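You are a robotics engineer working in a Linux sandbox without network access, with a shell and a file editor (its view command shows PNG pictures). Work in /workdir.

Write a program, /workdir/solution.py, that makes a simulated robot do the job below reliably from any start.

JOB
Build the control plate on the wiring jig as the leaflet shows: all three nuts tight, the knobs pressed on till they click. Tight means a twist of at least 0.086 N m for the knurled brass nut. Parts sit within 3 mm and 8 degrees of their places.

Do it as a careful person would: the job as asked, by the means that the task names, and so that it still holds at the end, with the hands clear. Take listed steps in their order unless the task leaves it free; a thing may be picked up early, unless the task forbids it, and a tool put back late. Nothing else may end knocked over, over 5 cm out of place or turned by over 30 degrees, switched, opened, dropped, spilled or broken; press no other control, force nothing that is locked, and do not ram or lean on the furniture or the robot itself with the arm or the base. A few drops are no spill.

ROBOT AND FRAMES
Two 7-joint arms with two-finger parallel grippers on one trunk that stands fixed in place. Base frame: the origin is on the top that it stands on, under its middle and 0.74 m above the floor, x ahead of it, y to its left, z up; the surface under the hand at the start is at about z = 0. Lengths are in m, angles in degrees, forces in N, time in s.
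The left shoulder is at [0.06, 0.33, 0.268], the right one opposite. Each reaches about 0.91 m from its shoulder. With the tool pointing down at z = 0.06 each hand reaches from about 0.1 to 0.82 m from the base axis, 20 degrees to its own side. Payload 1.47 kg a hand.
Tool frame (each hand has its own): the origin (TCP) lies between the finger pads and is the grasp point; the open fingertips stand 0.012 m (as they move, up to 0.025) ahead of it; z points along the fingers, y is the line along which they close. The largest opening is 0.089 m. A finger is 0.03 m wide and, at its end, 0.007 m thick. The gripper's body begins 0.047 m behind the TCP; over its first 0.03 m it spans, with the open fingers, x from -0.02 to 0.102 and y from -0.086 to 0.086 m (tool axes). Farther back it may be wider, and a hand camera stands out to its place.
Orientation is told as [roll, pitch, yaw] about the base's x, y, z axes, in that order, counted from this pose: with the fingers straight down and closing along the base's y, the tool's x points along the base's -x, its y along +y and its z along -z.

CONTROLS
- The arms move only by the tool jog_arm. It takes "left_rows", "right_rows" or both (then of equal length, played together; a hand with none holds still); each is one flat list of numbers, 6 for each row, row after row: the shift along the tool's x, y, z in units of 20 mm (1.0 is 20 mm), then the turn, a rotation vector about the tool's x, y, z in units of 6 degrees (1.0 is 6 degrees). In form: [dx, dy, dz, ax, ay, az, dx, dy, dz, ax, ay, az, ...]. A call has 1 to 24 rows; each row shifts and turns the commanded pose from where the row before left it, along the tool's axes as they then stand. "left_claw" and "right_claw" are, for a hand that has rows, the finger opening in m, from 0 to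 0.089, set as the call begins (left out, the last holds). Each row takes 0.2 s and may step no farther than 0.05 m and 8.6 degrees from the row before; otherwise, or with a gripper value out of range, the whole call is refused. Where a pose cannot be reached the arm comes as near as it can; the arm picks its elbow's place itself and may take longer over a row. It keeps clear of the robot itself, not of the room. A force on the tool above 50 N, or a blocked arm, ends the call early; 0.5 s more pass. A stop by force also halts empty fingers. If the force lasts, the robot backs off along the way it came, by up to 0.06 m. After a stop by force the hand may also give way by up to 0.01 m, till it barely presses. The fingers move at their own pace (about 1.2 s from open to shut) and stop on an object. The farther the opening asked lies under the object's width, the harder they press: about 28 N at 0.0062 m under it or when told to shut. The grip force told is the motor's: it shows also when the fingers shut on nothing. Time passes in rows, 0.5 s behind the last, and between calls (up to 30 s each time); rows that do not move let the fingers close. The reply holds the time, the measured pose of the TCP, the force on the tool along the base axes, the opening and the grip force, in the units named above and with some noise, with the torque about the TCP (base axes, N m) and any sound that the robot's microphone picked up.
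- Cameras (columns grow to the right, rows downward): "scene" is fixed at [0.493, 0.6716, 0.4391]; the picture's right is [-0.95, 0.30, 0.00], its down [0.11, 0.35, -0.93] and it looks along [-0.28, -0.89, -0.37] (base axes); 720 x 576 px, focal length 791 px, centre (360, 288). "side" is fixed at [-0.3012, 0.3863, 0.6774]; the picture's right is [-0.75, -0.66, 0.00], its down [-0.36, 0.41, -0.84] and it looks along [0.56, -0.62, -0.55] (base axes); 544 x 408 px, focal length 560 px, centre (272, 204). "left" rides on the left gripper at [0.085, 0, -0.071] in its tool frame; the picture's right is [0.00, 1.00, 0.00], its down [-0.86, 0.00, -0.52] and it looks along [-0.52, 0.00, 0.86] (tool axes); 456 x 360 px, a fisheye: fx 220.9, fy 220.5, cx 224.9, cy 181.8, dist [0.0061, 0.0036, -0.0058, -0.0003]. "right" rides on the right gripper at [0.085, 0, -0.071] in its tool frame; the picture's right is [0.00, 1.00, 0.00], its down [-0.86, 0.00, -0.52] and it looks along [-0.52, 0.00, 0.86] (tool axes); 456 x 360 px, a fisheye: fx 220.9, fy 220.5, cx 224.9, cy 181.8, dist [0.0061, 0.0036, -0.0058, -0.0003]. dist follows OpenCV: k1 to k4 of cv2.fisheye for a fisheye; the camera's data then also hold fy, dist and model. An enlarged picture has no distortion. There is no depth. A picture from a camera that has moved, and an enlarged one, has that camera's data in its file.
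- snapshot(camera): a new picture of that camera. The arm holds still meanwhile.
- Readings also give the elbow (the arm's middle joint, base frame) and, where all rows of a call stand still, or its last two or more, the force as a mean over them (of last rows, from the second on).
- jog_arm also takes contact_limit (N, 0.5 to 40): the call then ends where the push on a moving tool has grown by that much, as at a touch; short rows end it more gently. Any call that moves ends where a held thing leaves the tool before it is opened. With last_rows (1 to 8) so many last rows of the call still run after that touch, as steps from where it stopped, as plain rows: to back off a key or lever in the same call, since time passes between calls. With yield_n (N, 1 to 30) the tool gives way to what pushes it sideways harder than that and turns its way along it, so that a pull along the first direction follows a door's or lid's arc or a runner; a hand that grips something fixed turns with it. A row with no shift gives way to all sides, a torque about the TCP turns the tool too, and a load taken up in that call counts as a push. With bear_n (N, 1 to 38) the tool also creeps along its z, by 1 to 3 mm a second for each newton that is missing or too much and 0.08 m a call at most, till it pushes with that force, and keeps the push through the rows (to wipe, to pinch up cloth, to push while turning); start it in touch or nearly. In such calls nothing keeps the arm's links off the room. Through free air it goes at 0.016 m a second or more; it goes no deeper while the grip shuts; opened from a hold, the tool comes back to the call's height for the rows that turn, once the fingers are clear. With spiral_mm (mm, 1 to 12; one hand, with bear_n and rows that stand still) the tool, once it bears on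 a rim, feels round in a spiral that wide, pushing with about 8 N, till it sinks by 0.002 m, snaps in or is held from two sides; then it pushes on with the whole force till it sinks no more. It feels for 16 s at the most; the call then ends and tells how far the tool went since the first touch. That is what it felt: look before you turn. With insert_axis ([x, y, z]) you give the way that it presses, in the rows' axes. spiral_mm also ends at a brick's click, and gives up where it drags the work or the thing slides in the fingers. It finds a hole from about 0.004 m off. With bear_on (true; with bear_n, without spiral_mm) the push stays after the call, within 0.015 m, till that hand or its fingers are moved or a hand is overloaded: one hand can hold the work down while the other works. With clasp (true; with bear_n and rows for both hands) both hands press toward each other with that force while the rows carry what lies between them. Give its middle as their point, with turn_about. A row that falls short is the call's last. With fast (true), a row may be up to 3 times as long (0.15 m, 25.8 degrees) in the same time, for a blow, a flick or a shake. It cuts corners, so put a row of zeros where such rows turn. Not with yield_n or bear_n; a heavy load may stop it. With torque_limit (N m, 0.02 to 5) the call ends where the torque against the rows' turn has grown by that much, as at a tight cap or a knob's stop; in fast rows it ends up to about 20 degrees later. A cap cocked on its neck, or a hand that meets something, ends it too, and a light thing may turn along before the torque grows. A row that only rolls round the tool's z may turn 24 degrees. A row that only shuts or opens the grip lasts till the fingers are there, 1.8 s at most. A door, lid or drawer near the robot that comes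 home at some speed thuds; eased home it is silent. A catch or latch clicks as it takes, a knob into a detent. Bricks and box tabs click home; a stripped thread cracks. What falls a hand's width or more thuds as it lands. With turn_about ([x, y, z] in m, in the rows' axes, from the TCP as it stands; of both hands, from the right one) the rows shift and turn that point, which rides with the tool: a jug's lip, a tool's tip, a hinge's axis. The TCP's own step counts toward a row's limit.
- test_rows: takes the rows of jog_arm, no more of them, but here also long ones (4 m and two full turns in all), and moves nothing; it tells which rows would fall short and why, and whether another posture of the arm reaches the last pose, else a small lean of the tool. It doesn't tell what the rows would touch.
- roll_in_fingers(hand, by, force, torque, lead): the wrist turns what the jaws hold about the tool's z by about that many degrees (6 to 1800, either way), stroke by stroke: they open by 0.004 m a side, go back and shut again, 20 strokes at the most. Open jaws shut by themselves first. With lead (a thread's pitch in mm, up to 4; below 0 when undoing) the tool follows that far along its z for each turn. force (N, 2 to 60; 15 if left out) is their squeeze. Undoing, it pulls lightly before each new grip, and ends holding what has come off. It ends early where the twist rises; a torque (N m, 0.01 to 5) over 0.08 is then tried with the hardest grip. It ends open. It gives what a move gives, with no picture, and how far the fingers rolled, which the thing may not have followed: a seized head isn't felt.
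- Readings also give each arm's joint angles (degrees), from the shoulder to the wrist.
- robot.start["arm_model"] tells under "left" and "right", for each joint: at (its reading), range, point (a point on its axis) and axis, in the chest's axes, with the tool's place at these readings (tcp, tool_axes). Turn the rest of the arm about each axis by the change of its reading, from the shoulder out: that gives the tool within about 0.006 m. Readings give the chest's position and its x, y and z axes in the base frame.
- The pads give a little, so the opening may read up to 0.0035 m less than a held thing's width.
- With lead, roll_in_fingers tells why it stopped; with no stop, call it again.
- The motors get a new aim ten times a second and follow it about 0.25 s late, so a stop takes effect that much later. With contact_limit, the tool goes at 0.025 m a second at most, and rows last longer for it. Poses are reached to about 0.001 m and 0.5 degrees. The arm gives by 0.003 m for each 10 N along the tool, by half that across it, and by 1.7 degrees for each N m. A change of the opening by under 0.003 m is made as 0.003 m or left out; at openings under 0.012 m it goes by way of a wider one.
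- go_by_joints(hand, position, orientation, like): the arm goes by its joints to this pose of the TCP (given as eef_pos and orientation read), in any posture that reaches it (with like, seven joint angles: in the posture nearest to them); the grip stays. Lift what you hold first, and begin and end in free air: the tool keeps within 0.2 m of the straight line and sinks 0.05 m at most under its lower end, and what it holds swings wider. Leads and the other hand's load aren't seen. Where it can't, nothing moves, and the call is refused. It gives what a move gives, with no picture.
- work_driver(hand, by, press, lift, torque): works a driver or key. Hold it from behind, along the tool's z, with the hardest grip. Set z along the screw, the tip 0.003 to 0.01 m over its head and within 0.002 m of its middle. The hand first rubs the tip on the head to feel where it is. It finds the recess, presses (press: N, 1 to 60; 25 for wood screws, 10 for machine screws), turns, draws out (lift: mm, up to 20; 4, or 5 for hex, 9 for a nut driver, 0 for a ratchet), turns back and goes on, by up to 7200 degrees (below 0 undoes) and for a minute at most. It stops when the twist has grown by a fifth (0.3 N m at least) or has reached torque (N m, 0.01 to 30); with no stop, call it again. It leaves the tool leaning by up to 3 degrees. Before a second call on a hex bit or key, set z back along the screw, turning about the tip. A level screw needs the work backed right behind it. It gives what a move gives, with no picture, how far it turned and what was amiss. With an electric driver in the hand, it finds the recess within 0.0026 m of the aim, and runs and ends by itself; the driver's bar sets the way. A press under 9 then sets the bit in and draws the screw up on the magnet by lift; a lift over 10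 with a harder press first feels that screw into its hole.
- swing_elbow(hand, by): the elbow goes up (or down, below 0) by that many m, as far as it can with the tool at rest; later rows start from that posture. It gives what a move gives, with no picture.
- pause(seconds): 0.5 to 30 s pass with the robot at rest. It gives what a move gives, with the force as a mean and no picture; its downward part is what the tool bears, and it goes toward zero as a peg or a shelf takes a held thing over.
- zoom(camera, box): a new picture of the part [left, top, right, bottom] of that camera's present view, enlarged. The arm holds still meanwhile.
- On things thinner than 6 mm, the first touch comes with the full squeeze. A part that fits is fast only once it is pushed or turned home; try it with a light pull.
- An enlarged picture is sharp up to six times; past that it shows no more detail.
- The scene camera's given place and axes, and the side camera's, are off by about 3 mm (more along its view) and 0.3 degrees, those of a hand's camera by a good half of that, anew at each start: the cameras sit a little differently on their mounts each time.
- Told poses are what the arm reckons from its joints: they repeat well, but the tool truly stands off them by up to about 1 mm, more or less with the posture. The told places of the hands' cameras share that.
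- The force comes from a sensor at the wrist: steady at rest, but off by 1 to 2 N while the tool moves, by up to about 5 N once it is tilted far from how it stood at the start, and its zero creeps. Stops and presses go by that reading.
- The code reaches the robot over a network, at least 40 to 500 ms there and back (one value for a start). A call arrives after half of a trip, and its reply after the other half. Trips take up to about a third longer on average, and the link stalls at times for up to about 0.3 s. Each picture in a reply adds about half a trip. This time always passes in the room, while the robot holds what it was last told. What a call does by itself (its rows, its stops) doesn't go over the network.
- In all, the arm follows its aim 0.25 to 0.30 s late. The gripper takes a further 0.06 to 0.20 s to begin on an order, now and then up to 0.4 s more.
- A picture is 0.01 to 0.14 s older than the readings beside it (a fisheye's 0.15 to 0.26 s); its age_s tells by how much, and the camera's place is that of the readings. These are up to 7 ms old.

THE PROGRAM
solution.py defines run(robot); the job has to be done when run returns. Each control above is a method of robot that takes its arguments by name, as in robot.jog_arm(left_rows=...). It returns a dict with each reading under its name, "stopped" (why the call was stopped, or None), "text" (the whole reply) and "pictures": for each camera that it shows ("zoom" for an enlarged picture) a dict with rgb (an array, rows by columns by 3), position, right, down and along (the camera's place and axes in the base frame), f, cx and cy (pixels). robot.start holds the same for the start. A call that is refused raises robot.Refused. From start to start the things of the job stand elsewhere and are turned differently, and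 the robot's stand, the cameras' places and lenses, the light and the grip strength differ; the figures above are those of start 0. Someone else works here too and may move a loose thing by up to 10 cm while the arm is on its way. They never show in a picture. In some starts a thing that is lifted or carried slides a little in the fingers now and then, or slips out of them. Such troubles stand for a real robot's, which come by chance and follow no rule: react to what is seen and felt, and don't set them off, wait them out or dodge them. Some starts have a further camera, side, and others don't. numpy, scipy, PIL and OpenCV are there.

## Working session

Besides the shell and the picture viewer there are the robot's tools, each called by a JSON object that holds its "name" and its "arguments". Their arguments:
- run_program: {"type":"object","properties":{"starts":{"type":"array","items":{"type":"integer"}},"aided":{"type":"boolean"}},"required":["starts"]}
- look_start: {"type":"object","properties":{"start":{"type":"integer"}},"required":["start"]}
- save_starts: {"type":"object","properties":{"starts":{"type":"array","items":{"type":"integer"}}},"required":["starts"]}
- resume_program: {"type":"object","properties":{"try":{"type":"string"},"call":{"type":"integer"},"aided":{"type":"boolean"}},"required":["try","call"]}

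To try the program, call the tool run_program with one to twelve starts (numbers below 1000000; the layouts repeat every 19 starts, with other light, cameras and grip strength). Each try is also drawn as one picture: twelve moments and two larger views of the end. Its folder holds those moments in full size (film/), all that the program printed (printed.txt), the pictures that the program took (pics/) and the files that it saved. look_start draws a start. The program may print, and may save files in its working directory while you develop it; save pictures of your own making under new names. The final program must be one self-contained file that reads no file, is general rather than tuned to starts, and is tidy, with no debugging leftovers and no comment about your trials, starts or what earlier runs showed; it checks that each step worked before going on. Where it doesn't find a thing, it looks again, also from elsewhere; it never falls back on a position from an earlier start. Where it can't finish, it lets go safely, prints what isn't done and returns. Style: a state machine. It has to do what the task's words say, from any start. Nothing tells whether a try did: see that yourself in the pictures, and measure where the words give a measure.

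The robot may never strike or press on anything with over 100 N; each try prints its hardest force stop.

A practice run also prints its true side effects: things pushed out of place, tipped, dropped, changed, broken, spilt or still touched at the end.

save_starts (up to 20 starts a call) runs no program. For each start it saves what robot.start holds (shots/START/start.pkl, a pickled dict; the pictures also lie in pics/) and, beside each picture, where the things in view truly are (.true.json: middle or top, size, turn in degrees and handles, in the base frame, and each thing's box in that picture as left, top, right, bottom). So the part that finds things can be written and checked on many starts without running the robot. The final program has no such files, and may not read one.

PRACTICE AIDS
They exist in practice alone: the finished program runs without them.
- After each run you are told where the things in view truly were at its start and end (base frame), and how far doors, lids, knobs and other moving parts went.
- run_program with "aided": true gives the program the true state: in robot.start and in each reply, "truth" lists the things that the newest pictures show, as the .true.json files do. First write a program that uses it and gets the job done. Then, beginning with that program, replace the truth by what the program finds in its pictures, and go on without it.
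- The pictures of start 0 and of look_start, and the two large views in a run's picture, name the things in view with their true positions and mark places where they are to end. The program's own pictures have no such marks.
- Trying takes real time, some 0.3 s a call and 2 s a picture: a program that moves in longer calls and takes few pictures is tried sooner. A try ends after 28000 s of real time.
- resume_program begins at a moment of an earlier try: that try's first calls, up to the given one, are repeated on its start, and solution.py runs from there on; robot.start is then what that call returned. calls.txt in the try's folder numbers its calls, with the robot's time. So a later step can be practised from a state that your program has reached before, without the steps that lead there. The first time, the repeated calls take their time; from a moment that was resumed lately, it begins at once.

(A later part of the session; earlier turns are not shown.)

```bash
cd /workdir && cat src/10_head.py src/15_debug.py src/20_arm.py
```

```text
"""Builds the control plate on the wiring jig: pots, plate, nuts, knobs.

The left hand does the assembly and finds everything with its own camera; the
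right hand only fetches what the left cannot reach.  Lengths are in mm, angles
in degrees, forces in N, all in the base frame unless a name says otherwise.
"""
from dataclasses import dataclass, field, replace
from functools import cached_property, lru_cache
from itertools import chain, product

import cv2
import numpy as np
from scipy.ndimage import minimum_filter1d
from scipy.spatial.transform import Rotation

UP = np.array([0.0, 0.0, 1.0])


class Trouble(Exception):
    """A step did not work out; the state machine decides what comes next."""


def turn(axis, degrees):
    return Rotation.from_euler(axis, degrees, degrees=True).as_matrix()


def swivel(vector):
    """The rotation matrix of a rotation vector in radians."""
    return Rotation.from_rotvec(vector).as_matrix()


def bearing(vector):
    return float(np.degrees(np.arctan2(vector[1], vector[0])))


def level(degrees):
    """The level unit vector with this bearing."""
    return np.array([np.cos(np.radians(degrees)), np.sin(np.radians(degrees)), 0.0])


def wrap(degrees, period=360.0):
    return (degrees + period / 2) % period - period / 2


def apart(a, b):
    """The distance of two points, seen from above."""
    return float(np.hypot(a[0] - b[0], a[1] - b[1]))


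def at_height(point, z):
    return np.array([point[0], point[1], z], float)


def along_ray(eye, point, z):
    """The point at height z that looks, from the eye, to be where this one is."""
    return eye + (point - eye) * (z - eye[2]) / (point[2] - eye[2])

np.set_printoptions(precision=1, suppress=True, linewidth=200) #D
SHOWN = [0] #D
def log(*words): #D
    with open("log.txt", "a") as f: print(*words, file=f) #D
def show(picture, tag, *bodies, others=()): #D
    im = picture.rgb[..., ::-1].copy(); SHOWN[0] += 1 #D
    for b in bodies: #D
        for a in picture.outline(b, others)[1]: cv2.circle(im, (int(a[0] * 16), int(a[1] * 16)), 12, (0, 255, 0), -1, cv2.LINE_AA, 4) #D
    cv2.imwrite(f"v{SHOWN[0]:03d}_{tag}.jpg", im); log(f"      [v{SHOWN[0]:03d}]") #D
def log_bench(b): #D
    for t in b.loose: log(f"  {t.kind} {t.posture} {t.body.lean:.0f} {t.middle} yaw {t.body.yaw:.0f} floor {t.floor:.0f} s{t.score:.2f}") #D
    log("  boards", [(x.p[:2].round().tolist(), (2 * x.shape.boxes[0][1][:2]).round().tolist()) for x in b.boards], "leaflets", [(x.p[:2].round().tolist(), round(x.yaw), round(x.shape.boxes[0][1][1])) for x in b.leaflets]) #D
import sys; sys.path.insert(0, "/workdir/dev"); import snap #D
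def truth(job, word, near=None, out=log): #D
    if "truth" in job.robot.start: #D
        for t in job.robot.snapshot(camera=job.arm.name)["truth"] + job.robot.snapshot(camera="scene")["truth"]: #D
            if word in t["name"] and (near is None or apart(1000 * np.array(t["centre"]), near) < 60): out("  truth", t["name"], t["centre"], t["yaw"], "tilt", t["tilt"]) #D
DROPS, DROPPED = {}, set() #D
def drop_test(job, way): #D
    key, arm = (job.thing.kind, job.slot), job.arm #D
    rng = np.random.default_rng(int(1000 * abs(job.bench.jig.p[1])) + int(10 * arm.readings["clock"])) #D
    if key in DROPPED or not DROPS: return #D
    DROPPED.add(key) #D
    if rng.random() > DROPS[key[0]]: return #D
    steps = arm.path(way, 36); k = int(rng.integers(1, len(steps) + 1)) #D
    arm.move(*steps[:k]); w = arm.opening #D
    stop = arm.jog(arm.rows(steps[k:k + 3] or steps[-1:]) + [STILL] * 2, w + 5) #D
    log(f"DROP {key} at {steps[k - 1].p} row {k}/{len(steps)}"); arm.grip(w - 10 if w > 10 else 0) #D
    raise Trouble("test drop") #D

# ------------------------------------------------------------------ the arms

SHOULDER = {"left": np.array([60.0, 330.0, 268.0]), "right": np.array([60.0, -330.0, 268.0])}
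FINGERS_DOWN = np.diag([-1.0, 1.0, -1.0])
CAMERA_PLACE = np.array([85.0, 0.0, -71.0])
GIVE = np.array([0.15, 0.15, 0.3])      # mm by which the arm yields to a newton, across and along the fingers
STILL = np.zeros(6)             # a row that does not move
TIP = 25.4                      # how far the fingertips stand ahead of the TCP when nearly shut


def tip_ahead(opening):
    return float(np.interp(opening, [0, 10, 20, 30, 40, 60, 89], [24.7, 25.3, 25.5, 25.1, 24.5, 21.5, 12.4]))


@dataclass
class Pose:
    """A TCP pose with level jaws: the yaw, then a tilt about the closing line."""
    p: np.ndarray
    yaw: float
    tilt: float = 0.0

    @property
    def R(self):
        return turn("z", self.yaw) @ turn("y", self.tilt) @ FINGERS_DOWN

    def shifted(self, by):
        return replace(self, p=self.p + by)

    def at_height(self, z):
        return replace(self, p=at_height(self.p, z))

    @staticmethod
    def placing(tool_point, point, yaw, tilt=0.0):
        """The pose that puts a point given in tool axes at a point of the room."""
        pose = Pose(np.asarray(point, float), yaw, tilt)
        return pose.shifted(-pose.R @ tool_point)


class Arm:
    """One arm with its gripper and camera; it keeps track of the commanded pose."""

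    def __init__(self, robot, name, readings):
        self.robot, self.name, self.readings = robot, name, readings
        self.shoulder = SHOULDER[name]
        camera = robot.start["pictures"][name]
        self.lens = {key: camera[key] for key in ("f", "cx", "cy", "dist")}
        self.view_size = np.array(camera["rgb"].shape[1::-1], float)
        self.camera_place = (1000 * np.array(camera["position"]) - self.p) @ self.R
        self.camera_axes = np.array([camera[axis] for axis in ("right", "down", "along")]) @ self.R
        self.mount = np.zeros(6)    # camera's error: shift (mm) and turn (rad) in its own axes
        self.heard = []
        self.resync()

    def read(self, what):
        return np.array(self.readings[f"{self.name}_{what}"], float)

    @property
    def p(self):
        return 1000 * self.read("eef_pos")

    @property
    def R(self):
        return turn("xyz", self.read("orientation")) @ FINGERS_DOWN

    @property
    def opening(self):
        return 1000 * float(self.read("width"))

    @property
    def squeezing(self):
        return float(self.read("finger_force")) > 8 and self.opening > 2.5

    @property
    def pose(self):
        """The commanded pose, its yaw counted the way that the wrist is wound."""
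        p, R = self.aim
        yaw = bearing(R[:, 1]) - 90
        wrist = self.read("joint angles")[6] * (1 if self.name == "left" else -1)
        wound = bearing(p - self.shoulder) + 180 + wrist
        tilt = np.degrees(np.arctan2(R[2, 0], -R[2, 2]))
        return Pose(p.copy(), wound + wrap(yaw - wound), float(tilt))

    def resync(self):
        self.aim = (self.p, self.R)

    def call(self, control, **arguments):
        """Runs a control that moves this arm; returns the reply."""
        reply = getattr(self.robot, control)(**arguments)
        self.readings.update(reply)
        self.heard += [line for line in reply["text"].splitlines() if line.startswith("heard")]
        return reply

    def winding(self, pose):
        """The pose's yaw from the arm's heading; the wrist allows 5 to 355."""
        return (pose.yaw - bearing(pose.p - self.shoulder)) % 360

    def path(self, poses, step, turn_step=7.0):
        """Small steps through the poses, turning the way that the wrist allows."""
        steps, last = [], self.pose
        for pose in poses:
            yaw = bearing(pose.p - self.shoulder) + self.winding(pose)
            angle = np.hypot(yaw - last.yaw, pose.tilt - last.tilt)
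            count = int(np.ceil(max(np.linalg.norm(pose.p - last.p) / step, angle / turn_step, 1)))
            steps += [Pose(last.p + k * (pose.p - last.p), last.yaw + k * (yaw - last.yaw),
                           last.tilt + k * (pose.tilt - last.tilt)) for k in np.arange(1, count + 1) / count]
            last = steps[-1]
        return steps

    def rows(self, steps):
        rows, (p, R) = [], self.aim
        for pose in steps:
            spin = Rotation.from_matrix(R.T @ pose.R).as_rotvec(degrees=True)
            rows.append(np.r_[R.T @ (pose.p - p) / 20, spin / 6])
            p, R = pose.p, pose.R
        return rows

    def shifts(self, way, step):
        """Rows that shift the tool this way without turning it."""
        count = max(1, int(np.ceil(np.linalg.norm(way) / step)))
        return [np.r_[self.aim[1].T @ way / count / 20, 0, 0, 0]] * count

    def astray(self, mm, degrees):
        """Whether the tool is farther than this from the commanded pose."""
        p, R = self.aim
        return np.linalg.norm(p - self.p) > mm or np.degrees(Rotation.from_matrix(R.T @ self.R).magnitude()) > degrees

    def may_reach(self, pose):
        """A quick guess whether the pose is within the arm's span and the wrist's range."""
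        flange = pose.p - 247 * pose.R[:, 2]
        outward = level(bearing(flange - self.shoulder))
        across = outward - pose.R[:, 2] * (outward @ pose.R[:, 2])
        wrist = flange - 76 * across / max(np.linalg.norm(across), 1e-6) - self.shoulder
        return 125 < np.hypot(*wrist[:2]) and np.linalg.norm(wrist) < 640 and 15 < self.winding(pose) < 345

    def reaches(self, *poses):
        """Whether the arm can go through these poses, clear of the robot itself."""
        rows = self.rows(self.path(poses, 400, 60))
        try:
            reply = self.robot.test_rows(**{f"{self.name}_rows": np.ravel(rows).tolist()})
        except self.robot.Refused:
            return False
        return reply["text"].startswith("every row is in reach")

    def jog(self, rows, opening=None, **options):
        """Plays up to 24 rows; returns why they were stopped, or None."""
        if opening is not None:
            options[f"{self.name}_claw"] = opening / 1000
        stop = self.call("jog_arm", **{f"{self.name}_rows": np.ravel(rows).tolist()}, **options)["stopped"]
        start, R = self.aim
        p = start
        for row in rows:
            p, R = p + 20 * R @ row[:3], R @ swivel(np.radians(6 * row[3:]))
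        if stop and "on the row's line" in stop:
            way = (p - start) / max(np.linalg.norm(p - start), 1e-9)
            p = start + way * (way @ (self.p - start))
        self.aim = (p, R)
        if stop and "on the row's line" not in stop:
            self.resync()
        return stop

    def move(self, *poses, step=36.0, opening=None):
        """Goes through the poses in free air."""
        steps, mends = self.path(poses, step), 0
        while steps:
            stop = self.jog(self.rows(steps[:23]) + [STILL], opening)
            steps = steps[23:]
            if stop or self.astray(12, 4) or mends == 3 and self.astray(3.5, 1.5):
                log("move", stop, self.p, self.aim[0], mends) #D
                self.resync()
                raise Trouble(f"the {self.name} arm was stopped: {stop or 'it fell short'}")
            if self.astray(1.8, 0.7):
                self.resync()
                mends += not steps
                steps = self.path(steps[:1] or poses[-1:], step) + steps[1:] if mends <= 3 else []

    def strive(self, *poses):
        """Goes toward each pose in turn, a little at a time, as far as the arm can."""
        for pose in poses:
            for _ in range(12):
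                steps = self.path([pose], 30)
                self.jog(self.rows(steps[:6]) + [STILL])
                self.resync()
                if len(steps) <= 6:
                    break

    @property
    def contorted(self):
        """Whether the wrist has flipped over, which takes away the usual range of its winding."""
        joints = self.read("joint angles")
        return joints[5] < 0 or abs(joints[4]) > 100

    def take_plain_posture(self, pose):
        """Goes by the joints to an upright pose high over the table, the elbow up and the wrist unflipped."""
        side = 1 if self.name == "left" else -1
        like = [-side * bearing(pose.p - self.shoulder), -14, 0, 107, 0, 87, side * (self.winding(pose) - 180)]
        try:
            self.call("go_by_joints", hand=self.name, position=(pose.p / 1000).tolist(),
                      orientation=[0, 0, wrap(pose.yaw)], like=like)
        except self.robot.Refused as refusal:
            print(f"The {self.name} arm keeps its posture: {refusal}")
        self.resync()
        log("posture", self.read("joint angles"), self.p) #D

    def grip(self, opening):
        self.jog([STILL], opening)

    def look(self, points):
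        """An enlarged picture that takes in these points of the room, once the arm is at rest."""
        self.call("pause", seconds=0.5)
        q = ((np.asarray(points, float) - self.p) @ self.R - self.camera_place) @ self.camera_axes.T
        off_axis = np.maximum(np.hypot(q[:, 0], q[:, 1]), 1e-9)
        angle = np.arctan2(off_axis, q[:, 2])
        radius = angle * (1 + np.polyval(np.r_[self.lens["dist"][::-1], 0], angle ** 2))
        pixels = [self.lens["cx"], self.lens["cy"]] + self.lens["f"] * q[:, :2] * (radius / off_axis)[:, None]
        size = self.view_size
        half = np.clip(np.ptp(pixels, axis=0).max() / 2, size[0] / 12, size[1] / 2)
        middle = np.clip((pixels.min(0) + pixels.max(0)) / 2, half, size - half)
        reply = self.robot.zoom(camera=self.name, box=np.r_[middle - half, middle + half].tolist())
        return Picture(reply["pictures"]["zoom"], self)

    def look_at(self, point, radius):
        return self.look(np.asarray(point) + radius * np.r_[np.eye(3), -np.eye(3)])

    def settle(self, pose, within=0.3, tries=5):
        """Goes to the pose and trims away what the joints' friction leaves of the way."""
        aim = pose
        for _ in range(tries):
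            self.move(aim)
            miss = self.p - pose.p
            if np.hypot(*miss[:2]) < within:
                break
            aim = aim.shifted(-0.6 * miss)

    def feel(self, way, limit=3.0, step=2.5):
        """Goes this way slowly; tells whether it touched something."""
        rows = self.shifts(way, step)
        for first in range(0, len(rows), 24):
            stop = self.jog(rows[first:first + 24], contact_limit=limit)
            if stop and "as much as was asked" not in stop:
                raise Trouble(f"the {self.name} arm was stopped: {stop}")
            if stop:
                return True
        return False

    def bear(self, force, **options):
        """Pushes along the fingers with this force; with spiral_mm it feels for a hole meanwhile."""
        self.jog([STILL] * 3, bear_n=force, **options)
        self.resync()

    def push(self, forces, done):
        """From a touch, presses straight down with each force in turn till done() holds, and lets off again.

        Each step also steers out the sideways force that comes of the arm's give.
        """
        touch = self.aim[0]
        for force in forces:
            if done():
                break
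            miss = force * UP - self.read("force")
            stop = self.jog(self.shifts(-np.clip(GIVE * miss, -2, 2), 2) + [STILL] * 2)
            log(f"  pushed {force} {self.p - touch} aim {self.aim[0] - touch} {self.read('force')} {self.heard} {stop}") #D
            if stop:
                break
        self.jog(self.shifts(touch + 3 * UP - self.aim[0], 4) + [STILL])

    def twist(self, degrees, step, **options):
        """Rolls the tool about the fingers' line; tells whether a torque stopped it."""
        count = max(1, int(np.ceil(abs(degrees) / step)))
        before = self.pose.yaw #D
        stop = self.jog([np.array([0, 0, 0, 0, 0, degrees / count / 6])] * count + [STILL], **options)
        log(f"   twist {degrees} -> {before - self.pose.yaw:.0f} F {self.read('force')} T {1000 * self.read('ft_torque')} off {self.p - self.aim[0]} {stop}") #D
        if stop and "torque" not in stop:
            raise Trouble(f"the {self.name} arm was stopped: {stop}")
        return bool(stop)

    def rise(self, height):
        """Goes straight up from wherever the tool is, also out of a push."""
        self.jog(self.shifts(height * UP, max(10, height / 20)) + [STILL])
        if self.astray(1.8, 0.7):
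            self.resync()

    def in_hand(self, body):
        """A body of the room, told in the tool's axes."""
        return Body(body.shape, (body.p - self.p) @ self.R, self.R.T @ body.R)

    def in_room(self, held):
        return Body(held.shape, self.p + self.R @ held.p, self.R @ held.R)
```

```bash
cd /workdir && cat src/25_shapes.py src/30_picture.py
```

```text
# ------------------------------------------------------------------ the parts' shapes

PITCH = 45.0                    # from pocket to pocket, and from hole to hole
JIG_TOP, POCKET_FLOOR = 22.0, 13.0
POT_FACE, BUSHING_TOP, SHAFT_TOP = 13.7, 23.5, 33.5     # above the pot's bottom
PLATE_THICK, REST_TOP = 2.3, 14.1
NUT_HEIGHT, NUT_ON_PEG, BOARD_TOP = 6.0, 21.0, 14.0
KNOB_RADIUS, KNOB_HEIGHT = 9.35, 18.0
PLATE_DOWN = POCKET_FLOOR + POT_FACE
NUT_DOWN, NUT_LANDED = 29.3, 34.5           # heights of a nut's bottom: tight, and on the first thread
KNOB_DOWN, KNOB_LANDED = 37.0, 38.2         # heights of a knob's bottom: clicked, and just put on
SLOTS = (0, -1, 1)              # the pockets, in pitches from the middle one


def corners(half_x, half_y, bottom, top):
    return np.array(list(product((-half_x, half_x), (-half_y, half_y), (bottom, top))), float)


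def ring(radius, z, centre=(0, 0), arc=(0, 360), count=32):
    """Points on a level circle, each with its tangent."""
    a = np.radians(arc[0] + (np.arange(count) + 0.5) * (arc[1] - arc[0]) / count)
    c, s = np.cos(a), np.sin(a)
    return np.c_[centre[0] + radius * c, centre[1] + radius * s, z + 0 * a, -s, c, 0 * a]


def line(a, b, count=8):
    a, b = np.array(a, float), np.array(b, float)
    along = (np.arange(count)[:, None] + 0.5) / count
    return np.c_[a + along * (b - a), np.tile((b - a) / np.linalg.norm(b - a), (count, 1))]


def enters_box(start, way, low, high):
    """Whether each ray passes through the box."""
    way = np.where(abs(way) < 1e-9, 1e-9, way)
    t0, t1 = (np.array(low) - start) / way, (np.array(high) - start) / way
    return np.maximum(np.minimum(t0, t1).max(1), 0) < np.maximum(t0, t1).min(1)


def enters_cylinder(start, way, radius, bottom, top):
    rise = np.where(abs(way[:, 2]) < 1e-9, 1e-9, way[:, 2])
    t0, t1 = (bottom - start[:, 2]) / rise, (top - start[:, 2]) / rise
    first, last = np.maximum(np.minimum(t0, t1), 0), np.maximum(t0, t1)
    nearest = -(start[:, :2] * way[:, :2]).sum(1) / np.maximum((way[:, :2] ** 2).sum(1), 1e-9)
    closest = start[:, :2] + np.clip(nearest, first, last)[:, None] * way[:, :2]
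    return (first < last) & (np.hypot(*closest.T) < radius)


def flanks(band, eye):
    """The two contour lines of a band (radius, z, radius, z) about the z axis, seen from the eye."""
    r0, z0, r1, z1 = band
    cosine = (r0 + (r1 - r0) / (z1 - z0) * (eye[2] - z0)) / max(np.hypot(*eye[:2]), 1e-6)
    if abs(cosine) > 0.9:
        return []
    count = int(np.ceil(np.hypot(r1 - r0, z1 - z0) / 1.4))
    ways = [level(bearing(eye) + side * np.degrees(np.arccos(cosine))) for side in (-1, 1)]
    return [line(at_height(r0 * way, z0), at_height(r1 * way, z1), count) for way in ways]


@dataclass(eq=False)
class Shape:
    """The edges of a part in its own axes, and the solids that it is made of."""
    edges: list = field(default_factory=list)
    bands: list = field(default_factory=list)           # round walls, seen by their contours
    cylinders: list = field(default_factory=list)       # radius, bottom, top, about the z axis
    boxes: list = field(default_factory=list)           # low corner, high corner

    @cached_property
    def hull(self):
        """Points on the outside of the solids."""
        rims = [ring(radius, z, count=24)[:, :3] for radius, *ends in self.cylinders for z in ends]
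        grids = [list(product(*[np.linspace(a, b, int(np.ceil((b - a) / 8)) + 1) for a, b in zip(*box)]))
                 for box in self.boxes]
        return np.concatenate(rims + grids)

    def outline(self, eye):
        """The edge points and tangents that are seen from the eye."""
        edges = np.concatenate(self.edges + [side for band in self.bands for side in flanks(band, eye)])
        seen = ~self.hides(edges[:, :3], eye)
        return edges[seen, :3], edges[seen, 3:]

    def distance(self, points):
        """How far each point is from the solids."""
        radius, z = np.hypot(points[..., 0], points[..., 1]), points[..., 2]
        gaps = [np.hypot(np.maximum(radius - r, 0), np.maximum(np.maximum(bottom - z, z - top), 0))
                for r, bottom, top in self.cylinders]
        gaps += [np.linalg.norm(points - np.clip(points, low, high), axis=-1) for low, high in self.boxes]
        return np.min(gaps, axis=0)

    def hides(self, points, eye, skin=0.15):
        hidden = np.zeros(len(points), bool)
        for radius, bottom, top in self.cylinders:
            hidden |= enters_cylinder(points, eye - points, radius - skin, bottom + skin, top - skin)
        for low, high in self.boxes:
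            hidden |= enters_box(points, eye - points, np.add(low, skin), np.subtract(high, skin))
        return hidden


def jig_shape():
    """The origin lies on the top, in the middle pocket; the slots point along x."""
    edges = []
    for y in (-PITCH, 0, PITCH):
        edges += [ring(12.6, -0.7, (0, y), (47, 313), 24), line([24.9, y - 7.6, -0.7], [24.9, y + 7.6, -0.7], 5)]
        edges += [line([10.5, y + side, -0.7], [24, y + side, -0.7], 4) for side in (-8.65, 8.65)]
    for side in (-1, 1):
        edges += [line([38 * side, -92, 0], [38 * side, 92, 0], 24),
                  line([-32, 99.5 * side, 0], [32, 99.5 * side, 0], 10)]
        edges += [ring(3.6, 0.3, (26 * side, y), count=10) for y in (-88, 88)]
    return Shape(edges, boxes=[([-38, -99.5, -JIG_TOP], [38, 99.5, -0.7])])


def pot_shape(lugs=True):
    """The origin lies in the middle of the bottom; the lugs point along x."""
    edges = [ring(12.0, 0.2), ring(12.2, 10.0), ring(12.2, 11.5), ring(11.2, POT_FACE),
             ring(4.5, POT_FACE, count=12), ring(4.5, BUSHING_TOP, count=12), ring(2.3, SHAFT_TOP, count=10)]
    cylinders = [(12.0, 0, 10), (12.2, 10, 11.5), (11.2, 11.5, POT_FACE),
                 (4.5, POT_FACE, BUSHING_TOP), (3.0, BUSHING_TOP, SHAFT_TOP - 0.6)]
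    bands = [(12.0, 1, 12.0, 9), (4.5, 14.7, 4.5, 22.5), (3.0, 24.5, 3.0, 32)]
    if not lugs:
        return Shape(edges, bands, cylinders)
    edges += [line([10.5, y, 11.5], [16.5, y, 11.5], 5) for y in (-8, 8)] + [line([16.5, -8, 11.5], [16.5, 8, 11.5])]
    for y in (-6, 0, 6):
        edges.append(line([22, y - 1.75, 5.3], [22, y + 1.75, 5.3], 3))
        edges += [line([17, y + side, 5.3], [22, y + side, 5.3], 3) for side in (-1.75, 1.75)]
    return Shape(edges, bands, cylinders, [([0, -8, 10], [16.5, 8, 11.5]), ([14, -7.7, 4.8], [22, 7.7, 5.3])])


def rest_shape():
    """Two feet and a low spine; the origin lies between the feet's tops, and the spine runs along y."""
    edges = []
    for side in (-1, 1):
        edges += [line([-28, 61 * side, 0], [28, 61 * side, 0], 10), line([8 * side, -45, -10], [8 * side, 45, -10], 14)]
        for y in (-1, 1):
            edges += [line([10 * side, 49 * y, 0], [28 * side, 49 * y, 0], 4),
                      line([28 * side, 49 * y, 0], [28 * side, 61 * y, 0], 3)]
    feet = [([-28, y - 6, -REST_TOP], [28, y + 6, 0]) for y in (-55, 55)]
    return Shape(edges, boxes=feet + [([-8, -55, -REST_TOP], [8, 55, -10])])


def plate_shape():
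    """The origin lies under the middle hole; the plate's length runs along y."""
    z = PLATE_THICK
    edges = [ring(5.0, z, (0, y), count=16) for y in (-PITCH, 0, PITCH)]
    for side in (-1, 1):
        edges += [ring(1.9, z, (0, 74 * side), count=6), ring(17, z, (0, 66 * side), (0, 180 * side), 14),
                  line([17 * side, -66, z], [17 * side, 66, z], 30)]
    return Shape(edges, boxes=[([-17, -70, 0], [17, 70, z]), ([-11, -79, 0], [11, 79, z])])


JIG, POT, POT_BODY, PLATE, REST = jig_shape(), pot_shape(), pot_shape(lugs=False), plate_shape(), rest_shape()
NUT = Shape([ring(7.97, NUT_HEIGHT), ring(4.81, NUT_HEIGHT, count=24), ring(8.1, 0), ring(4.81, 0, count=24)],
            [(8.15, 0.5, 8.15, 5.5)], [(7.9, 0, NUT_HEIGHT)])
KNOB = Shape([ring(9.15, 0), ring(3.3, 0), ring(8.8, 16.2)],
             [(KNOB_RADIUS, 0.5, KNOB_RADIUS, 13.5), (8.5, 16.35, 5.5, 17.5), (5.5, 17.5, 0.5, 18.3)],
             [(KNOB_RADIUS, 0.3, 13.5), (8.8, 0, 16.2), (5.5, 16.2, 17.5)])
STEM = Shape([ring(4.5, BUSHING_TOP, count=16), ring(2.3, SHAFT_TOP, count=12), ring(5.0, 16.2, count=16)],
             [(4.5, 17, 4.5, 22.5), (3.0, 24.5, 3.0, 32)], [(4.5, 16.2, BUSHING_TOP), (3.0, BUSHING_TOP, SHAFT_TOP - 0.6)])
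SHAFT = Shape([ring(2.3, SHAFT_TOP, count=16)], [(3.0, 28.5, 3.0, 32.5)], [(3.0, BUSHING_TOP, SHAFT_TOP - 0.6)])
STEM_WITH_NUT = Shape([ring(7.97, 22.6), ring(4.81, 22.6), ring(2.3, SHAFT_TOP, count=12)],
                      [(3.0, 24.5, 3.0, 32)], [(7.9, 16.6, 22.6), (3.0, BUSHING_TOP, SHAFT_TOP - 0.6)])
PEG = Shape(cylinders=[(4.5, 0, 26)])


@dataclass
class Body:
    """A shape at a place."""
    shape: Shape
    p: np.ndarray
    R: np.ndarray = field(default_factory=lambda: np.eye(3))

    @property
    def yaw(self):
        return bearing(self.R[:, 0])

    @property
    def lean(self):
        return float(np.degrees(np.arccos(np.clip(self.R[2, 2], -1, 1))))

    @property
    def hull(self):
        return self.point(self.shape.hull)

    def shifted(self, by):
        return replace(self, p=self.p + by)

    def turned(self, degrees):
        return replace(self, R=self.R @ turn("z", degrees))

    def point(self, own):
        return self.p + np.asarray(own, float) @ self.R.T

    def own(self, point):
        return (np.asarray(point, float) - self.p) @ self.R

    def distance(self, points):
        return self.shape.distance(self.own(points))


# ------------------------------------------------------------------ pictures

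def direction_maps(slope_a, slope_b, slack):
    """For each of eight directions, how clear an edge across it lies within some pixels of each pixel."""
    across = [np.linalg.norm(slope_a * np.float32(np.cos(a)) + slope_b * np.float32(np.sin(a)), axis=2)
              for a in np.arange(8) * np.pi / 8]
    disc = cv2.getStructuringElement(cv2.MORPH_ELLIPSE, (2 * int(slack / 2) + 1,) * 2)
    maps = [np.clip((across[k] - across[k - 4] - 0.008) / 0.05, 0, 1) for k in range(8)]
    return np.array([cv2.GaussianBlur(cv2.dilate(one, disc), (0, 0), max(slack / 2, 0.6)) for one in maps])


def direction_of(normals):
    return np.round(np.arctan2(normals[:, 1], normals[:, 0]) * 8 / np.pi).astype(int) % 8


class Picture:
    """A pinhole picture from a hand's camera, and the fitting of shapes to its edges."""

    def __init__(self, shot, arm):
        self.rgb, self.arm, self.opening = shot["rgb"], arm, arm.opening
        self.f, self.centre = shot["f"], np.array([shot["cx"], shot["cy"]]) - 0.5
        self.told_eye = 1000 * np.array(shot["position"])
        self.told_axes = np.array([shot["right"], shot["down"], shot["along"]])
        self.tool_axes = self.told_axes.T @ arm.camera_axes
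        self.tcp = self.told_eye - self.tool_axes @ arm.camera_place
        self.size = np.array(self.rgb.shape[1::-1])
        logs = np.log(cv2.GaussianBlur(self.rgb.astype(np.float32), (0, 0), 1.0) + 25)
        self.slopes = cv2.Sobel(logs, -1, 1, 0) / 8, cv2.Sobel(logs, -1, 0, 1) / 8
        self.maps = {}

    @property
    def eye(self):
        return self.told_eye + self.arm.mount[:3] @ self.told_axes

    @property
    def axes(self):
        return swivel(self.arm.mount[3:]) @ self.told_axes

    def project(self, points):
        q = (points - self.eye) @ self.axes.T
        return self.centre + self.f * q[..., :2] / np.maximum(q[..., 2:], 1.0)

    def pixels_per_mm(self, point):
        return self.f / float((point - self.eye) @ self.axes[2])

    def shows(self, points):
        """Whether the points lie in the picture and are not behind the fingers."""
        pixels = self.project(points)
        shown = ((pixels > 3) & (pixels < self.size - 4)).all(1)
        start, eye = (points - self.tcp) @ self.tool_axes, (self.eye - self.tcp) @ self.tool_axes
        inner, tip = self.opening / 2 - 0.3, tip_ahead(self.opening) + 0.7
        for side in (-1, 1):
            for thick, end in ((9.5, tip), (14, tip - 20), (36, tip - 42)):
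                y = sorted([side * inner, side * (inner + thick)])
                shown &= ~enters_box(start, eye - start, [-16, y[0], -60], [16, y[1], end])
        return shown

    def outline(self, body, others=()):
        """The body's visible edge points, their pixels and the edges' normals in the picture."""
        points, tangents = body.shape.outline(body.own(self.eye))
        points, tangents = body.point(points), tangents @ body.R.T
        seen = self.shows(points)
        for other in others:
            seen &= ~other.shape.hides(other.own(points), other.own(self.eye), skin=-0.5)
        points, pixels = points[seen], self.project(points[seen])
        along = self.project(points + 0.1 * tangents[seen]) - pixels
        along /= np.maximum(np.linalg.norm(along, axis=1, keepdims=True), 1e-9)
        return points, pixels, along[:, ::-1] * [-1, 1]

    def sample(self, image, pixels, mode=cv2.INTER_LINEAR):
        return cv2.remap(image, np.ascontiguousarray(pixels, np.float32), None, mode)

    def edges_near(self, pixels, normals, reach, scale):
        """For each pixel, the offset of the likeliest edge along its normal, and its clearness.

        The slopes are averaged over a millimetre of the edge, which quiets the picture's grain.
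        """
        steps = np.arange(-reach - 0.5, reach + 0.6, 0.5)
        track = pixels[:, None] + steps[None, :, None] * normals[:, None]
        along = scale * normals[:, None, ::-1] * [1, -1]
        across = sum(self.sample(self.slopes[k], track + mm * along, cv2.INTER_CUBIC) * normals[:, k, None, None]
                     for k in (0, 1) for mm in (-0.6, -0.3, 0, 0.3, 0.6))
        across = np.linalg.norm(across, axis=2) / 5
        before, here, after = across[:, :-2], across[:, 1:-1], across[:, 2:]
        peaks = np.where((here >= before) & (here >= after), here, 0)
        best = np.argmax(np.sqrt(peaks) * np.exp(-0.7 * (steps[1:-1] / reach) ** 2), axis=1)
        at = np.arange(len(best)), best
        nudge = 0.25 * (after[at] - before[at]) / np.maximum(2 * here[at] - before[at] - after[at], 1e-6)
        return steps[1:-1][best] + np.clip(nudge, -0.25, 0.25), np.clip((peaks[at] - 0.015) / 0.035, 0, 1)

    def support(self, body, others=()):
        """The share of the body's visible outline that lies on edges of the picture."""
        points, pixels, normals = self.outline(body, others)
        if len(points) < 12:
            return 0.0
        scale = self.pixels_per_mm(body.p)
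        slack = max(1.0, 0.3 * scale)
        offsets, clearness = self.edges_near(pixels, normals, 2 * slack, scale)
        return float(np.mean(clearness * np.exp(-0.5 * (offsets / slack) ** 2)))

    def search(self, bodies, radius, step=1.0, others=()):
        """The best of these bodies, each tried at level shifts up to the radius, and its score."""
        grid = np.arange(-int(radius / step), int(radius / step) + 1) * step
        shifts = np.array([[x, y, 0] for x in grid for y in grid if np.hypot(x, y) <= radius])
        slack = round(2 * step * self.pixels_per_mm(bodies[0].p)) / 2
        if slack not in self.maps:
            self.maps[slack] = direction_maps(*self.slopes, slack)
        best, best_score = bodies[0], 0.0
        for body in bodies:
            points, _, normals = self.outline(body, others)
            if len(points) < 12:
                continue
            pixels = np.clip(np.round(self.project(points + shifts[:, None])), 0, self.size - 1).astype(int)
            scores = self.maps[slack][direction_of(normals), pixels[..., 1], pixels[..., 0]].mean(1)
            if scores.max() > best_score:
                best, best_score = body.shifted(shifts[scores.argmax()]), float(scores.max())
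        return best, best_score


def fit(pictures, body, doubt, reach=1.5, others=(), mount_doubt=np.zeros(6), axes=np.eye(3)):
    """Draws a body onto the pictures' edges.

    doubt says how far it may be off: three shifts (mm) and three turns (degrees) along the
    given axes.  With mount_doubt, the camera's mount is corrected as well.
    """
    arm = pictures[0].arm
    scale = np.r_[doubt[:3], np.radians(doubt[3:]), mount_doubt[:3], np.radians(mount_doubt[3:])]
    gone = np.zeros(12)
    for window in np.geomspace(reach, 0.3, 9):
        normal_matrix, pull = np.eye(12), -gone
        for picture in pictures:
            points, pixels, normals = picture.outline(body, others)
            if not len(points):
                continue
            span = max(1.5, window * picture.pixels_per_mm(body.p))
            offsets, clearness = picture.edges_near(pixels, normals, span, picture.pixels_per_mm(body.p))
            q = (points - picture.eye) @ picture.axes.T
            by_q = picture.f / q[:, 2:] * np.c_[normals, -(normals * q[:, :2]).sum(1) / q[:, 2]]
            by_point = by_q @ picture.axes
            J = np.c_[by_point @ axes, np.cross(points - body.p, by_point) @ axes, -by_q, np.cross(q, by_q)] * scale
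            weight = clearness / (1 + (offsets / (0.35 * span)) ** 2) / 2.0 ** 2
            normal_matrix = normal_matrix + J.T @ (J * weight[:, None])
            pull = pull + J.T @ (weight * offsets)
        change = np.linalg.solve(normal_matrix, pull)
        gone += change
        change *= scale
        body = replace(body, p=body.p + axes @ change[:3], R=swivel(axes @ change[3:6]) @ body.R)
        arm.mount = arm.mount + change[6:]
    return body
```

```bash
cd /workdir && cat src/40_survey.py; cat src/50_bench.py | head -150
```

```text
# ------------------------------------------------------------------ the survey of the table

MAP_ORIGIN, MAP_SIZE = np.array([-60.0, -540.0]), (680, 900)       # maps have a pixel per mm, rows along x
UNSEEN = (-2.0, 0.0, 0.0)       # the tint of places that no picture shows
TILE = 125.0                    # half the side of the patch of table that one survey picture is for


def map_point(row, column, z):
    return at_height(MAP_ORIGIN + [row, column], z)


class Survey:
    """Pictures of the whole table from above, and what they show."""

    def __init__(self, tiles):
        self.tiles = tiles          # pairs of a patch's middle and its picture

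    def patches(self, z):
        """Each picture redrawn from straight above for things at this height, with its window in the map."""
        for middle, picture in self.tiles:
            low = np.maximum(np.round(middle[:2] - TILE - MAP_ORIGIN), 0).astype(int)
            high = np.minimum(low + 2 * int(TILE), MAP_SIZE)
            x, y = np.meshgrid(*[np.arange(low[k], high[k]) + MAP_ORIGIN[k] for k in (0, 1)], indexing="ij")
            pixels = picture.project(np.stack([x, y, np.full_like(x, z)], -1))
            shown = ((pixels > 2) & (pixels < picture.size - 3)).all(-1)
            smooth = cv2.GaussianBlur(picture.rgb.astype(np.float32), (0, 0), 0.5 * picture.pixels_per_mm(middle))
            logs = np.log(picture.sample(smooth, np.clip(pixels, 0, picture.size - 1)) + 10)
            yield picture, np.s_[low[0]:high[0], low[1]:high[1]], logs, shown

    def tints(self, z):
        """Like patches, but giving how much brighter, redder and yellower than the table each place is."""
        patches = [(picture, window, logs @ np.float32([[1, 1, 0], [0, -1, 1], [0, 0, -1]]), shown)
                   for picture, window, logs, shown in self.patches(z)]
        table = np.median(np.concatenate([tint[shown][::20] for _, _, tint, shown in patches]), axis=0)
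        for picture, window, tint, shown in patches:
            wood = shown & (abs(tint - table)[..., 1:] < 0.07).all(-1)
            yield picture, window, tint - (np.median(tint[wood], axis=0) if wood.mean() > 0.1 else table), shown

    def tint_map(self, z):
        whole = np.full(MAP_SIZE + (3,), UNSEEN, np.float32)
        for _, window, tint, shown in self.tints(z):
            whole[window][shown] = tint[shown]
        return cv2.blur(whole, (3, 3))

    def flat_shape(self, shape, z, yaws, rolls=(0,)):
        """The place where a shape, with its origin at this height, fits best, and its score."""
        points, tangents = shape.outline(1e4 * UP)
        maps = np.zeros((8,) + MAP_SIZE, np.float32)
        for _, window, logs, shown in self.patches(z + points[:, 2].mean()):
            found = direction_maps(cv2.Sobel(logs, -1, 0, 1) / 8, cv2.Sobel(logs, -1, 1, 0) / 8, 3) * shown
            maps[(slice(None),) + window] = np.maximum(maps[(slice(None),) + window], found)
        maps = np.pad(maps[:, ::2, ::2], ((0, 0), (60, 60), (60, 60)))
        rows, columns = MAP_SIZE[0] // 2, MAP_SIZE[1] // 2
        best, best_score = None, -1.0
        for roll, yaw in product(rolls, yaws):
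            R = turn("yz", (roll, yaw))
            normals = np.cross(tangents @ R.T, UP)
            scores = np.zeros((rows, columns), np.float32)
            for (i, j, _), k in zip(np.round(points @ R.T / 2).astype(int) + 60, direction_of(normals)):
                scores += maps[k, i:i + rows, j:j + columns]
            if scores.max() / len(points) > best_score:
                row, column = np.unravel_index(scores.argmax(), scores.shape)
                best, best_score = Body(shape, map_point(2 * row, 2 * column, z), R), scores.max() / len(points)
        return fit([picture for _, picture in self.tiles], best, [2, 2, 0, 0, 0, 2], reach=2.5), float(best_score)

    def spots(self, kind):
        """Places whose colour stands out as this kind's does."""
        weights, inner, outer, least, z = SPOT_LOOKS[kind]
        spots = []
        for picture, window, tint, shown in self.tints(z):
            look = np.pad(tint @ np.float32(weights), outer, mode="edge")
            rings = []
            for radius in (inner, outer):
                offsets = np.round(ring(radius, 0, count=16)[:, :2]).astype(int) + outer
                rings.append(np.sort([look[i:i + shown.shape[0], j:j + shown.shape[1]] for i, j in offsets], axis=0))
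            strength = cv2.GaussianBlur(rings[0][3:10].mean(0) - rings[1][7:13].mean(0), (0, 0), 1.5)
            spots += self.peaks(strength * shown / least, picture, window, z)
        return self.strongest(spots)

    def oddities(self):
        """Places where something small stands out from its surroundings, whatever its colour."""
        spots = []
        for picture, window, logs, shown in self.patches(8):
            levels = np.uint8(np.clip(60 * logs - 100, 0, 255))
            odd = cv2.absdiff(levels, cv2.medianBlur(levels, 41)).max(2)
            spots += self.peaks(cv2.GaussianBlur(np.float32(np.minimum(odd, 20)), (0, 0), 5) * shown / 4, picture, window, 8)
        return self.strongest(spots)

    @staticmethod
    def peaks(strength, picture, window, z):
        """The peaks over 1 in a patch's map: each one's strength, its point, and the picture."""
        found = np.argwhere((strength > 1) & (strength == cv2.dilate(strength, np.ones((15, 15), np.uint8))))
        return [(float(strength[row, column]), map_point(row + window[0].start, column + window[1].start, z), picture)
                for row, column in found if 8 < min(row, column, strength.shape[0] - row, strength.shape[1] - column)]

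    @staticmethod
    def strongest(spots):
        kept = []
        for spot in sorted(spots, key=lambda spot: -spot[0]):
            if all(apart(spot[1], other[1]) > 14 for other in kept):
                kept.append(spot)
        return kept

    @staticmethod
    def blobs(mask, least_area):
        """The points, in mm, of each large patch of the mask."""
        mask = cv2.morphologyEx(mask.astype(np.uint8), cv2.MORPH_OPEN, np.ones((4, 4), np.uint8))
        count, labels, sizes, _ = cv2.connectedComponentsWithStats(mask)
        return [np.float32(np.argwhere(labels == k) + MAP_ORIGIN)
                for k in range(1, count) if sizes[k, cv2.CC_STAT_AREA] > least_area]

    def boards(self):
        """The brown boards that lie on the table."""
        boards, tint = [], self.tint_map(BOARD_TOP - 3)
        for points in self.blobs((tint[..., 1] > 0.05) & (tint[..., 1] + tint[..., 2] > 0.17), 3500):
            middle, size, angle = cv2.minAreaRect(points)
            half = np.array(size) / 2 - 1
            boards.append(Body(Shape(boxes=[(np.r_[-half, 0], np.r_[half, BOARD_TOP])]),
                               at_height(middle, 0), turn("z", angle)))
        return boards

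    def leaflets(self):
        """The leaflets that stand at the far side, each as a slab that leans back from its foot."""
        tint = self.tint_map(0)
        paper = (tint[..., 1] + tint[..., 2] < -0.12) & (tint[..., 0] > -0.8)
        paper[:, :int(-470 - MAP_ORIGIN[1])] = False
        leaflets = []
        for points in self.blobs(paper, 800):
            if points[:, 0].max() < 560 or np.ptp(points[:, 1]) < 25:
                continue
            front = points[np.unique(points[:, 1], return_index=True)[1]].astype(float)
            apart_by = len(front) // 3
            slope = np.median((front[apart_by:, 0] - front[:-apart_by, 0]) / apart_by)
            off = front[:, 0] - slope * front[:, 1]
            foot = front[abs(off - np.median(off)) < 3]
            if len(foot) > 10:
                half = apart(foot[0], foot[-1]) / 2 + 10
                leaflets.append(Body(Shape(boxes=[([0, -half, -200], [150, half, 305])]),
                                     at_height((foot[0] + foot[-1]) / 2, 0),
                                     turn("z", -np.degrees(np.arctan(slope))) @ turn("y", 25)))
        return [one for one in leaflets if all(other.distance(one.p) > 0 for other in leaflets if other is not one)]

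    def room(self, known):
        """A map of how far each place is from anything that is not bare table, leaving out the known bodies."""
        tint = self.tint_map(0)
        bare = (tint[..., 0] > -0.6) & (abs(tint[..., 1]) < 0.09) & (abs(tint[..., 2]) < 0.12)
        bare = cv2.morphologyEx(bare.astype(np.uint8), cv2.MORPH_CLOSE, np.ones((3, 3), np.uint8))
        for body in known:
            hull = cv2.convexHull(np.int32(body.hull[:, 1::-1] - MAP_ORIGIN[::-1]))
            cv2.polylines(cv2.fillConvexPoly(bare, hull, 1), [hull], True, 1, 24)
        return cv2.distanceTransform(np.pad(bare, 1), cv2.DIST_L2, 5)[1:-1, 1:-1]


# For each kind: the blend of tints that marks it, a radius on it and one around it, the least
# contrast between the two, and the height at which it is looked for.
SPOT_LOOKS = {"pot": ([0, -0.5, -1], 6, 20, 0.12, 12.0),
              "nut": ([0, -1, 1], 6, 12, 0.15, 24.0),
              "knob": ([-1, 0, 0], 5, 17, 0.5, 12.0)}


# ------------------------------------------------------------------ what lies on the table

@dataclass(frozen=True)
class Kind:
    shape: Shape
    middle: float               # the height on its axis of the middle of its bulk
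    grip_z: float               # the height on its axis at which it is held
    width: float                # between the jaws
    extent: tuple               # a box that takes in the part: half sides, bottom and top
    leans: tuple                # at which it can rest on level ground
    seats: tuple                # the heights at which its bottom may be, once it is on the jig
    count: int


KINDS = {"pot": Kind(POT, 7.0, 18.6, 9.0, (22, 14, 0, SHAFT_TOP), (0, 90, 113), (POCKET_FLOOR,), 3),
         "plate": Kind(PLATE, PLATE_THICK / 2, PLATE_THICK / 2, 34.0, (20, 86, 0, PLATE_THICK), (0,), (PLATE_DOWN,), 1),
         "nut": Kind(NUT, 3.0, 3.0, 16.4, (12, 12, 0, 18), (0, 90), (NUT_DOWN, 32, NUT_LANDED), 3),
         "knob": Kind(KNOB, 9.0, 9.0, 18.7, (13, 13, 0, KNOB_HEIGHT), (0, 90, 180), (KNOB_DOWN, KNOB_LANDED), 3)}
PROPPED = (20, 40, 65, 135, 160)        # leans of a part that has fallen against something
IN_POCKET = (POCKET_FLOOR, 17.0)        # the heights of a pot in a pocket: seated, and with its lugs on the rim

# What the hands keep off unseen: the wall, the table, its part that isn't surveyed, and the robot's own stands.
WALL = Body(Shape(boxes=[([-900, -900, -900], [2000, -545, 2000])]), np.zeros(3))
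TABLE = Body(Shape(boxes=[([-900, -900, -900], [2000, 2000, 0])]), np.zeros(3))
BEYOND = Body(Shape(boxes=[([150, 300, 0], [2000, 2000, 60]), ([450, 250, 0], [2000, 2000, 300])]), np.zeros(3))
STANDS = [Body(Shape(cylinders=[(68, 0, 20), (60, 20, 330)]), at_height(shoulder, 0)) for shoulder in SHOULDER.values()]
STANDS.append(Body(Shape(cylinders=[(58, 0, 130)]), np.array([-10.0, 0.0, 0.0])))


@dataclass(eq=False)
class Thing:
    """A loose part."""
    kind: str
    body: Body
    floor: float                # the height of what it stands on
    score: float = 1.0          # how well its outline fitted the picture
    regrips: int = 0            # how often it has been put down and taken anew
    eye: np.ndarray = None      # from where the survey saw it

    @property
    def middle(self):
        return self.body.point([0, 0, KINDS[self.kind].middle])

    @property
    def posture(self):
        return "upright" if self.body.lean < 45 else "lying" if self.body.lean < 150 else "inverted"

    @property
    def ground(self):
        """The height of what is under fingers that take it."""
        return {NUT_ON_PEG: BOARD_TOP, REST_TOP: 0.0, **dict.fromkeys(IN_POCKET, JIG_TOP)}.get(self.floor, self.floor)

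    def sighted_at(self, z):
        """Where its middle is if that lies at this height, along the line on which it was seen."""
        return at_height(self.middle, z) if self.eye is None else along_ray(self.eye, self.middle, z)


def resting(kind, R, point, floor):
    """A part that is turned like this, with its middle over the point and its lowest edge on the floor."""
    body = Body(POT_BODY if kind == "pot" else KINDS[kind].shape, -KINDS[kind].middle * R[:, 2], R)
    return body.shifted(at_height(point, floor - body.hull[:, 2].min()))


def comes_to_rest(kind, body, floor):
    """How a part will stand when it is let go like this."""
    lean = min(KINDS[kind].leans + (180,) * (kind == "nut"), key=lambda lean: abs(lean - body.lean))
    R = turn("yz", (lean, bearing(body.R[:, 2]) if lean % 180 else body.yaw))
    rested = resting(kind, R, body.point([0, 0, KINDS[kind].middle]), floor)
    return rested if lean % 180 else replace(rested, shape=body.shape)


def top_as_before(nut, before):
    """A nut looks alike from both sides: which is its top follows from how it lay before."""
    top = before.body.R[:, 2]
    if before.posture == "lying" and nut.posture != "lying":
        top = -np.sign((nut.middle - before.middle) @ top) * UP
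    return nut.body if nut.body.R[:, 2] @ top >= 0 else upside_down(nut.body)


def upside_down(nut):
    return Body(NUT, nut.point([0, 0, NUT_HEIGHT]), nut.R @ turn("x", 180))


def find_in_hand(picture, expected, kind):
    """The held part as the picture shows it, and its support; it may have slid between the pads.

    One picture tells little of a small part's distance, so that is taken to hang as low as it was gripped.
    """
    axes, middle, guesses = picture.tool_axes, expected.point([0, 0, kind.grip_z]), []
    for along, tilt in product(np.arange(-12, 12.1, 0.75), range(-24, 25, 4)):
        spin = swivel(np.radians(tilt) * axes[:, 1])
        guesses.append(Body(expected.shape, middle + along * axes[:, 0] + spin @ (expected.p - middle), spin @ expected.R))
    found, _ = picture.search(guesses, 0, 1.5)
    if kind.shape is POT:
        found, _ = picture.search([found.turned(yaw) for yaw in range(-44, 45, 2)], 1, 0.5)
    doubt = {PLATE: [2, 1, 2, 1, 3, 2], POT: [2, 1, 0, 1, 3, 4]}.get(kind.shape, [2, 1, 0, 1, 3, 0])
    bodies = [fit([picture], body, doubt, axes=axes) for body in (expected, found)]
    scores = [picture.support(body) for body in bodies]
    best = int(scores[1] > scores[0] + 0.05)
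    return bodies[best], scores[best]


class Bench:
    """What is known of the table and of the work on the jig."""

    def __init__(self):
        self.jig = self.rest = self.room = None
        self.boards, self.leaflets, self.pegs, self.loose = [], [], [], []
        self.spoilt, self.sought = [], []       # grasps that have failed, and parts that were looked for in vain
        self.fitted = {kind: {} for kind in KINDS}      # for each kind, the bodies by pocket

    def pocket(self, slot, z):
        return at_height(self.jig.point([0, PITCH * slot, 0]), z + self.jig.p[2] - JIG_TOP)

    def place(self, kind, slot):
        return Body(KINDS[kind].shape, self.pocket(slot, KINDS[kind].seats[0]), self.jig.R)

    def due(self):
        """The kind of part that is to be fitted next, or None."""
        return next((name for name, kind in KINDS.items() if len(self.fitted[name]) < kind.count), None)

    def doubtful(self):
        """The places on the jig at which a mishap may have changed something."""
        kind = self.due()
        places = [(kind, slot) for slot in SLOTS[:KINDS[kind].count] if slot not in self.fitted[kind]] if kind else []
        return [("pot", slot) for slot in self.fitted["pot"] if kind in ("pot", "plate")] + places

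    def best_seen(self, kind):
        """The loose parts of this kind that were seen best, as many as are still needed."""
        parts = sorted((thing for thing in self.loose if thing.kind == kind), key=lambda thing: -thing.score)
        return parts[:KINDS[kind].count - len(self.fitted[kind])]

    def candidates(self, kind):
        """The parts to take next: those of this kind, but first what lies on the jig or on the plate."""
        parts = [thing for name in KINDS for thing in self.best_seen(name) if name == kind or thing.score > 0.45]
        on_jig = [thing for thing in parts if thing.middle[2] > JIG_TOP - 3 and self.jig.distance(at_height(thing.middle, 0)) == 0]
        parts = on_jig or [thing for thing in parts if thing.kind == kind]
        plates = [thing for thing in parts if thing.kind == "plate"]
        riders = [thing for thing in self.loose for plate in plates if abs(thing.floor - plate.body.p[2] - PLATE_THICK) < 1
                  and plate.body.distance(at_height(thing.middle, thing.floor)) < 2]
        return riders or plates or parts

    def built(self):
        return [body for bodies in self.fitted.values() for body in bodies.values()]

    def props(self):
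        """What a loose part may stand on or lean against."""
        plates = [thing.body for thing in self.loose if thing.kind == "plate"] + list(self.fitted["plate"].values())
        return [self.jig] + [self.rest] * (self.rest is not None) + self.boards + plates
```

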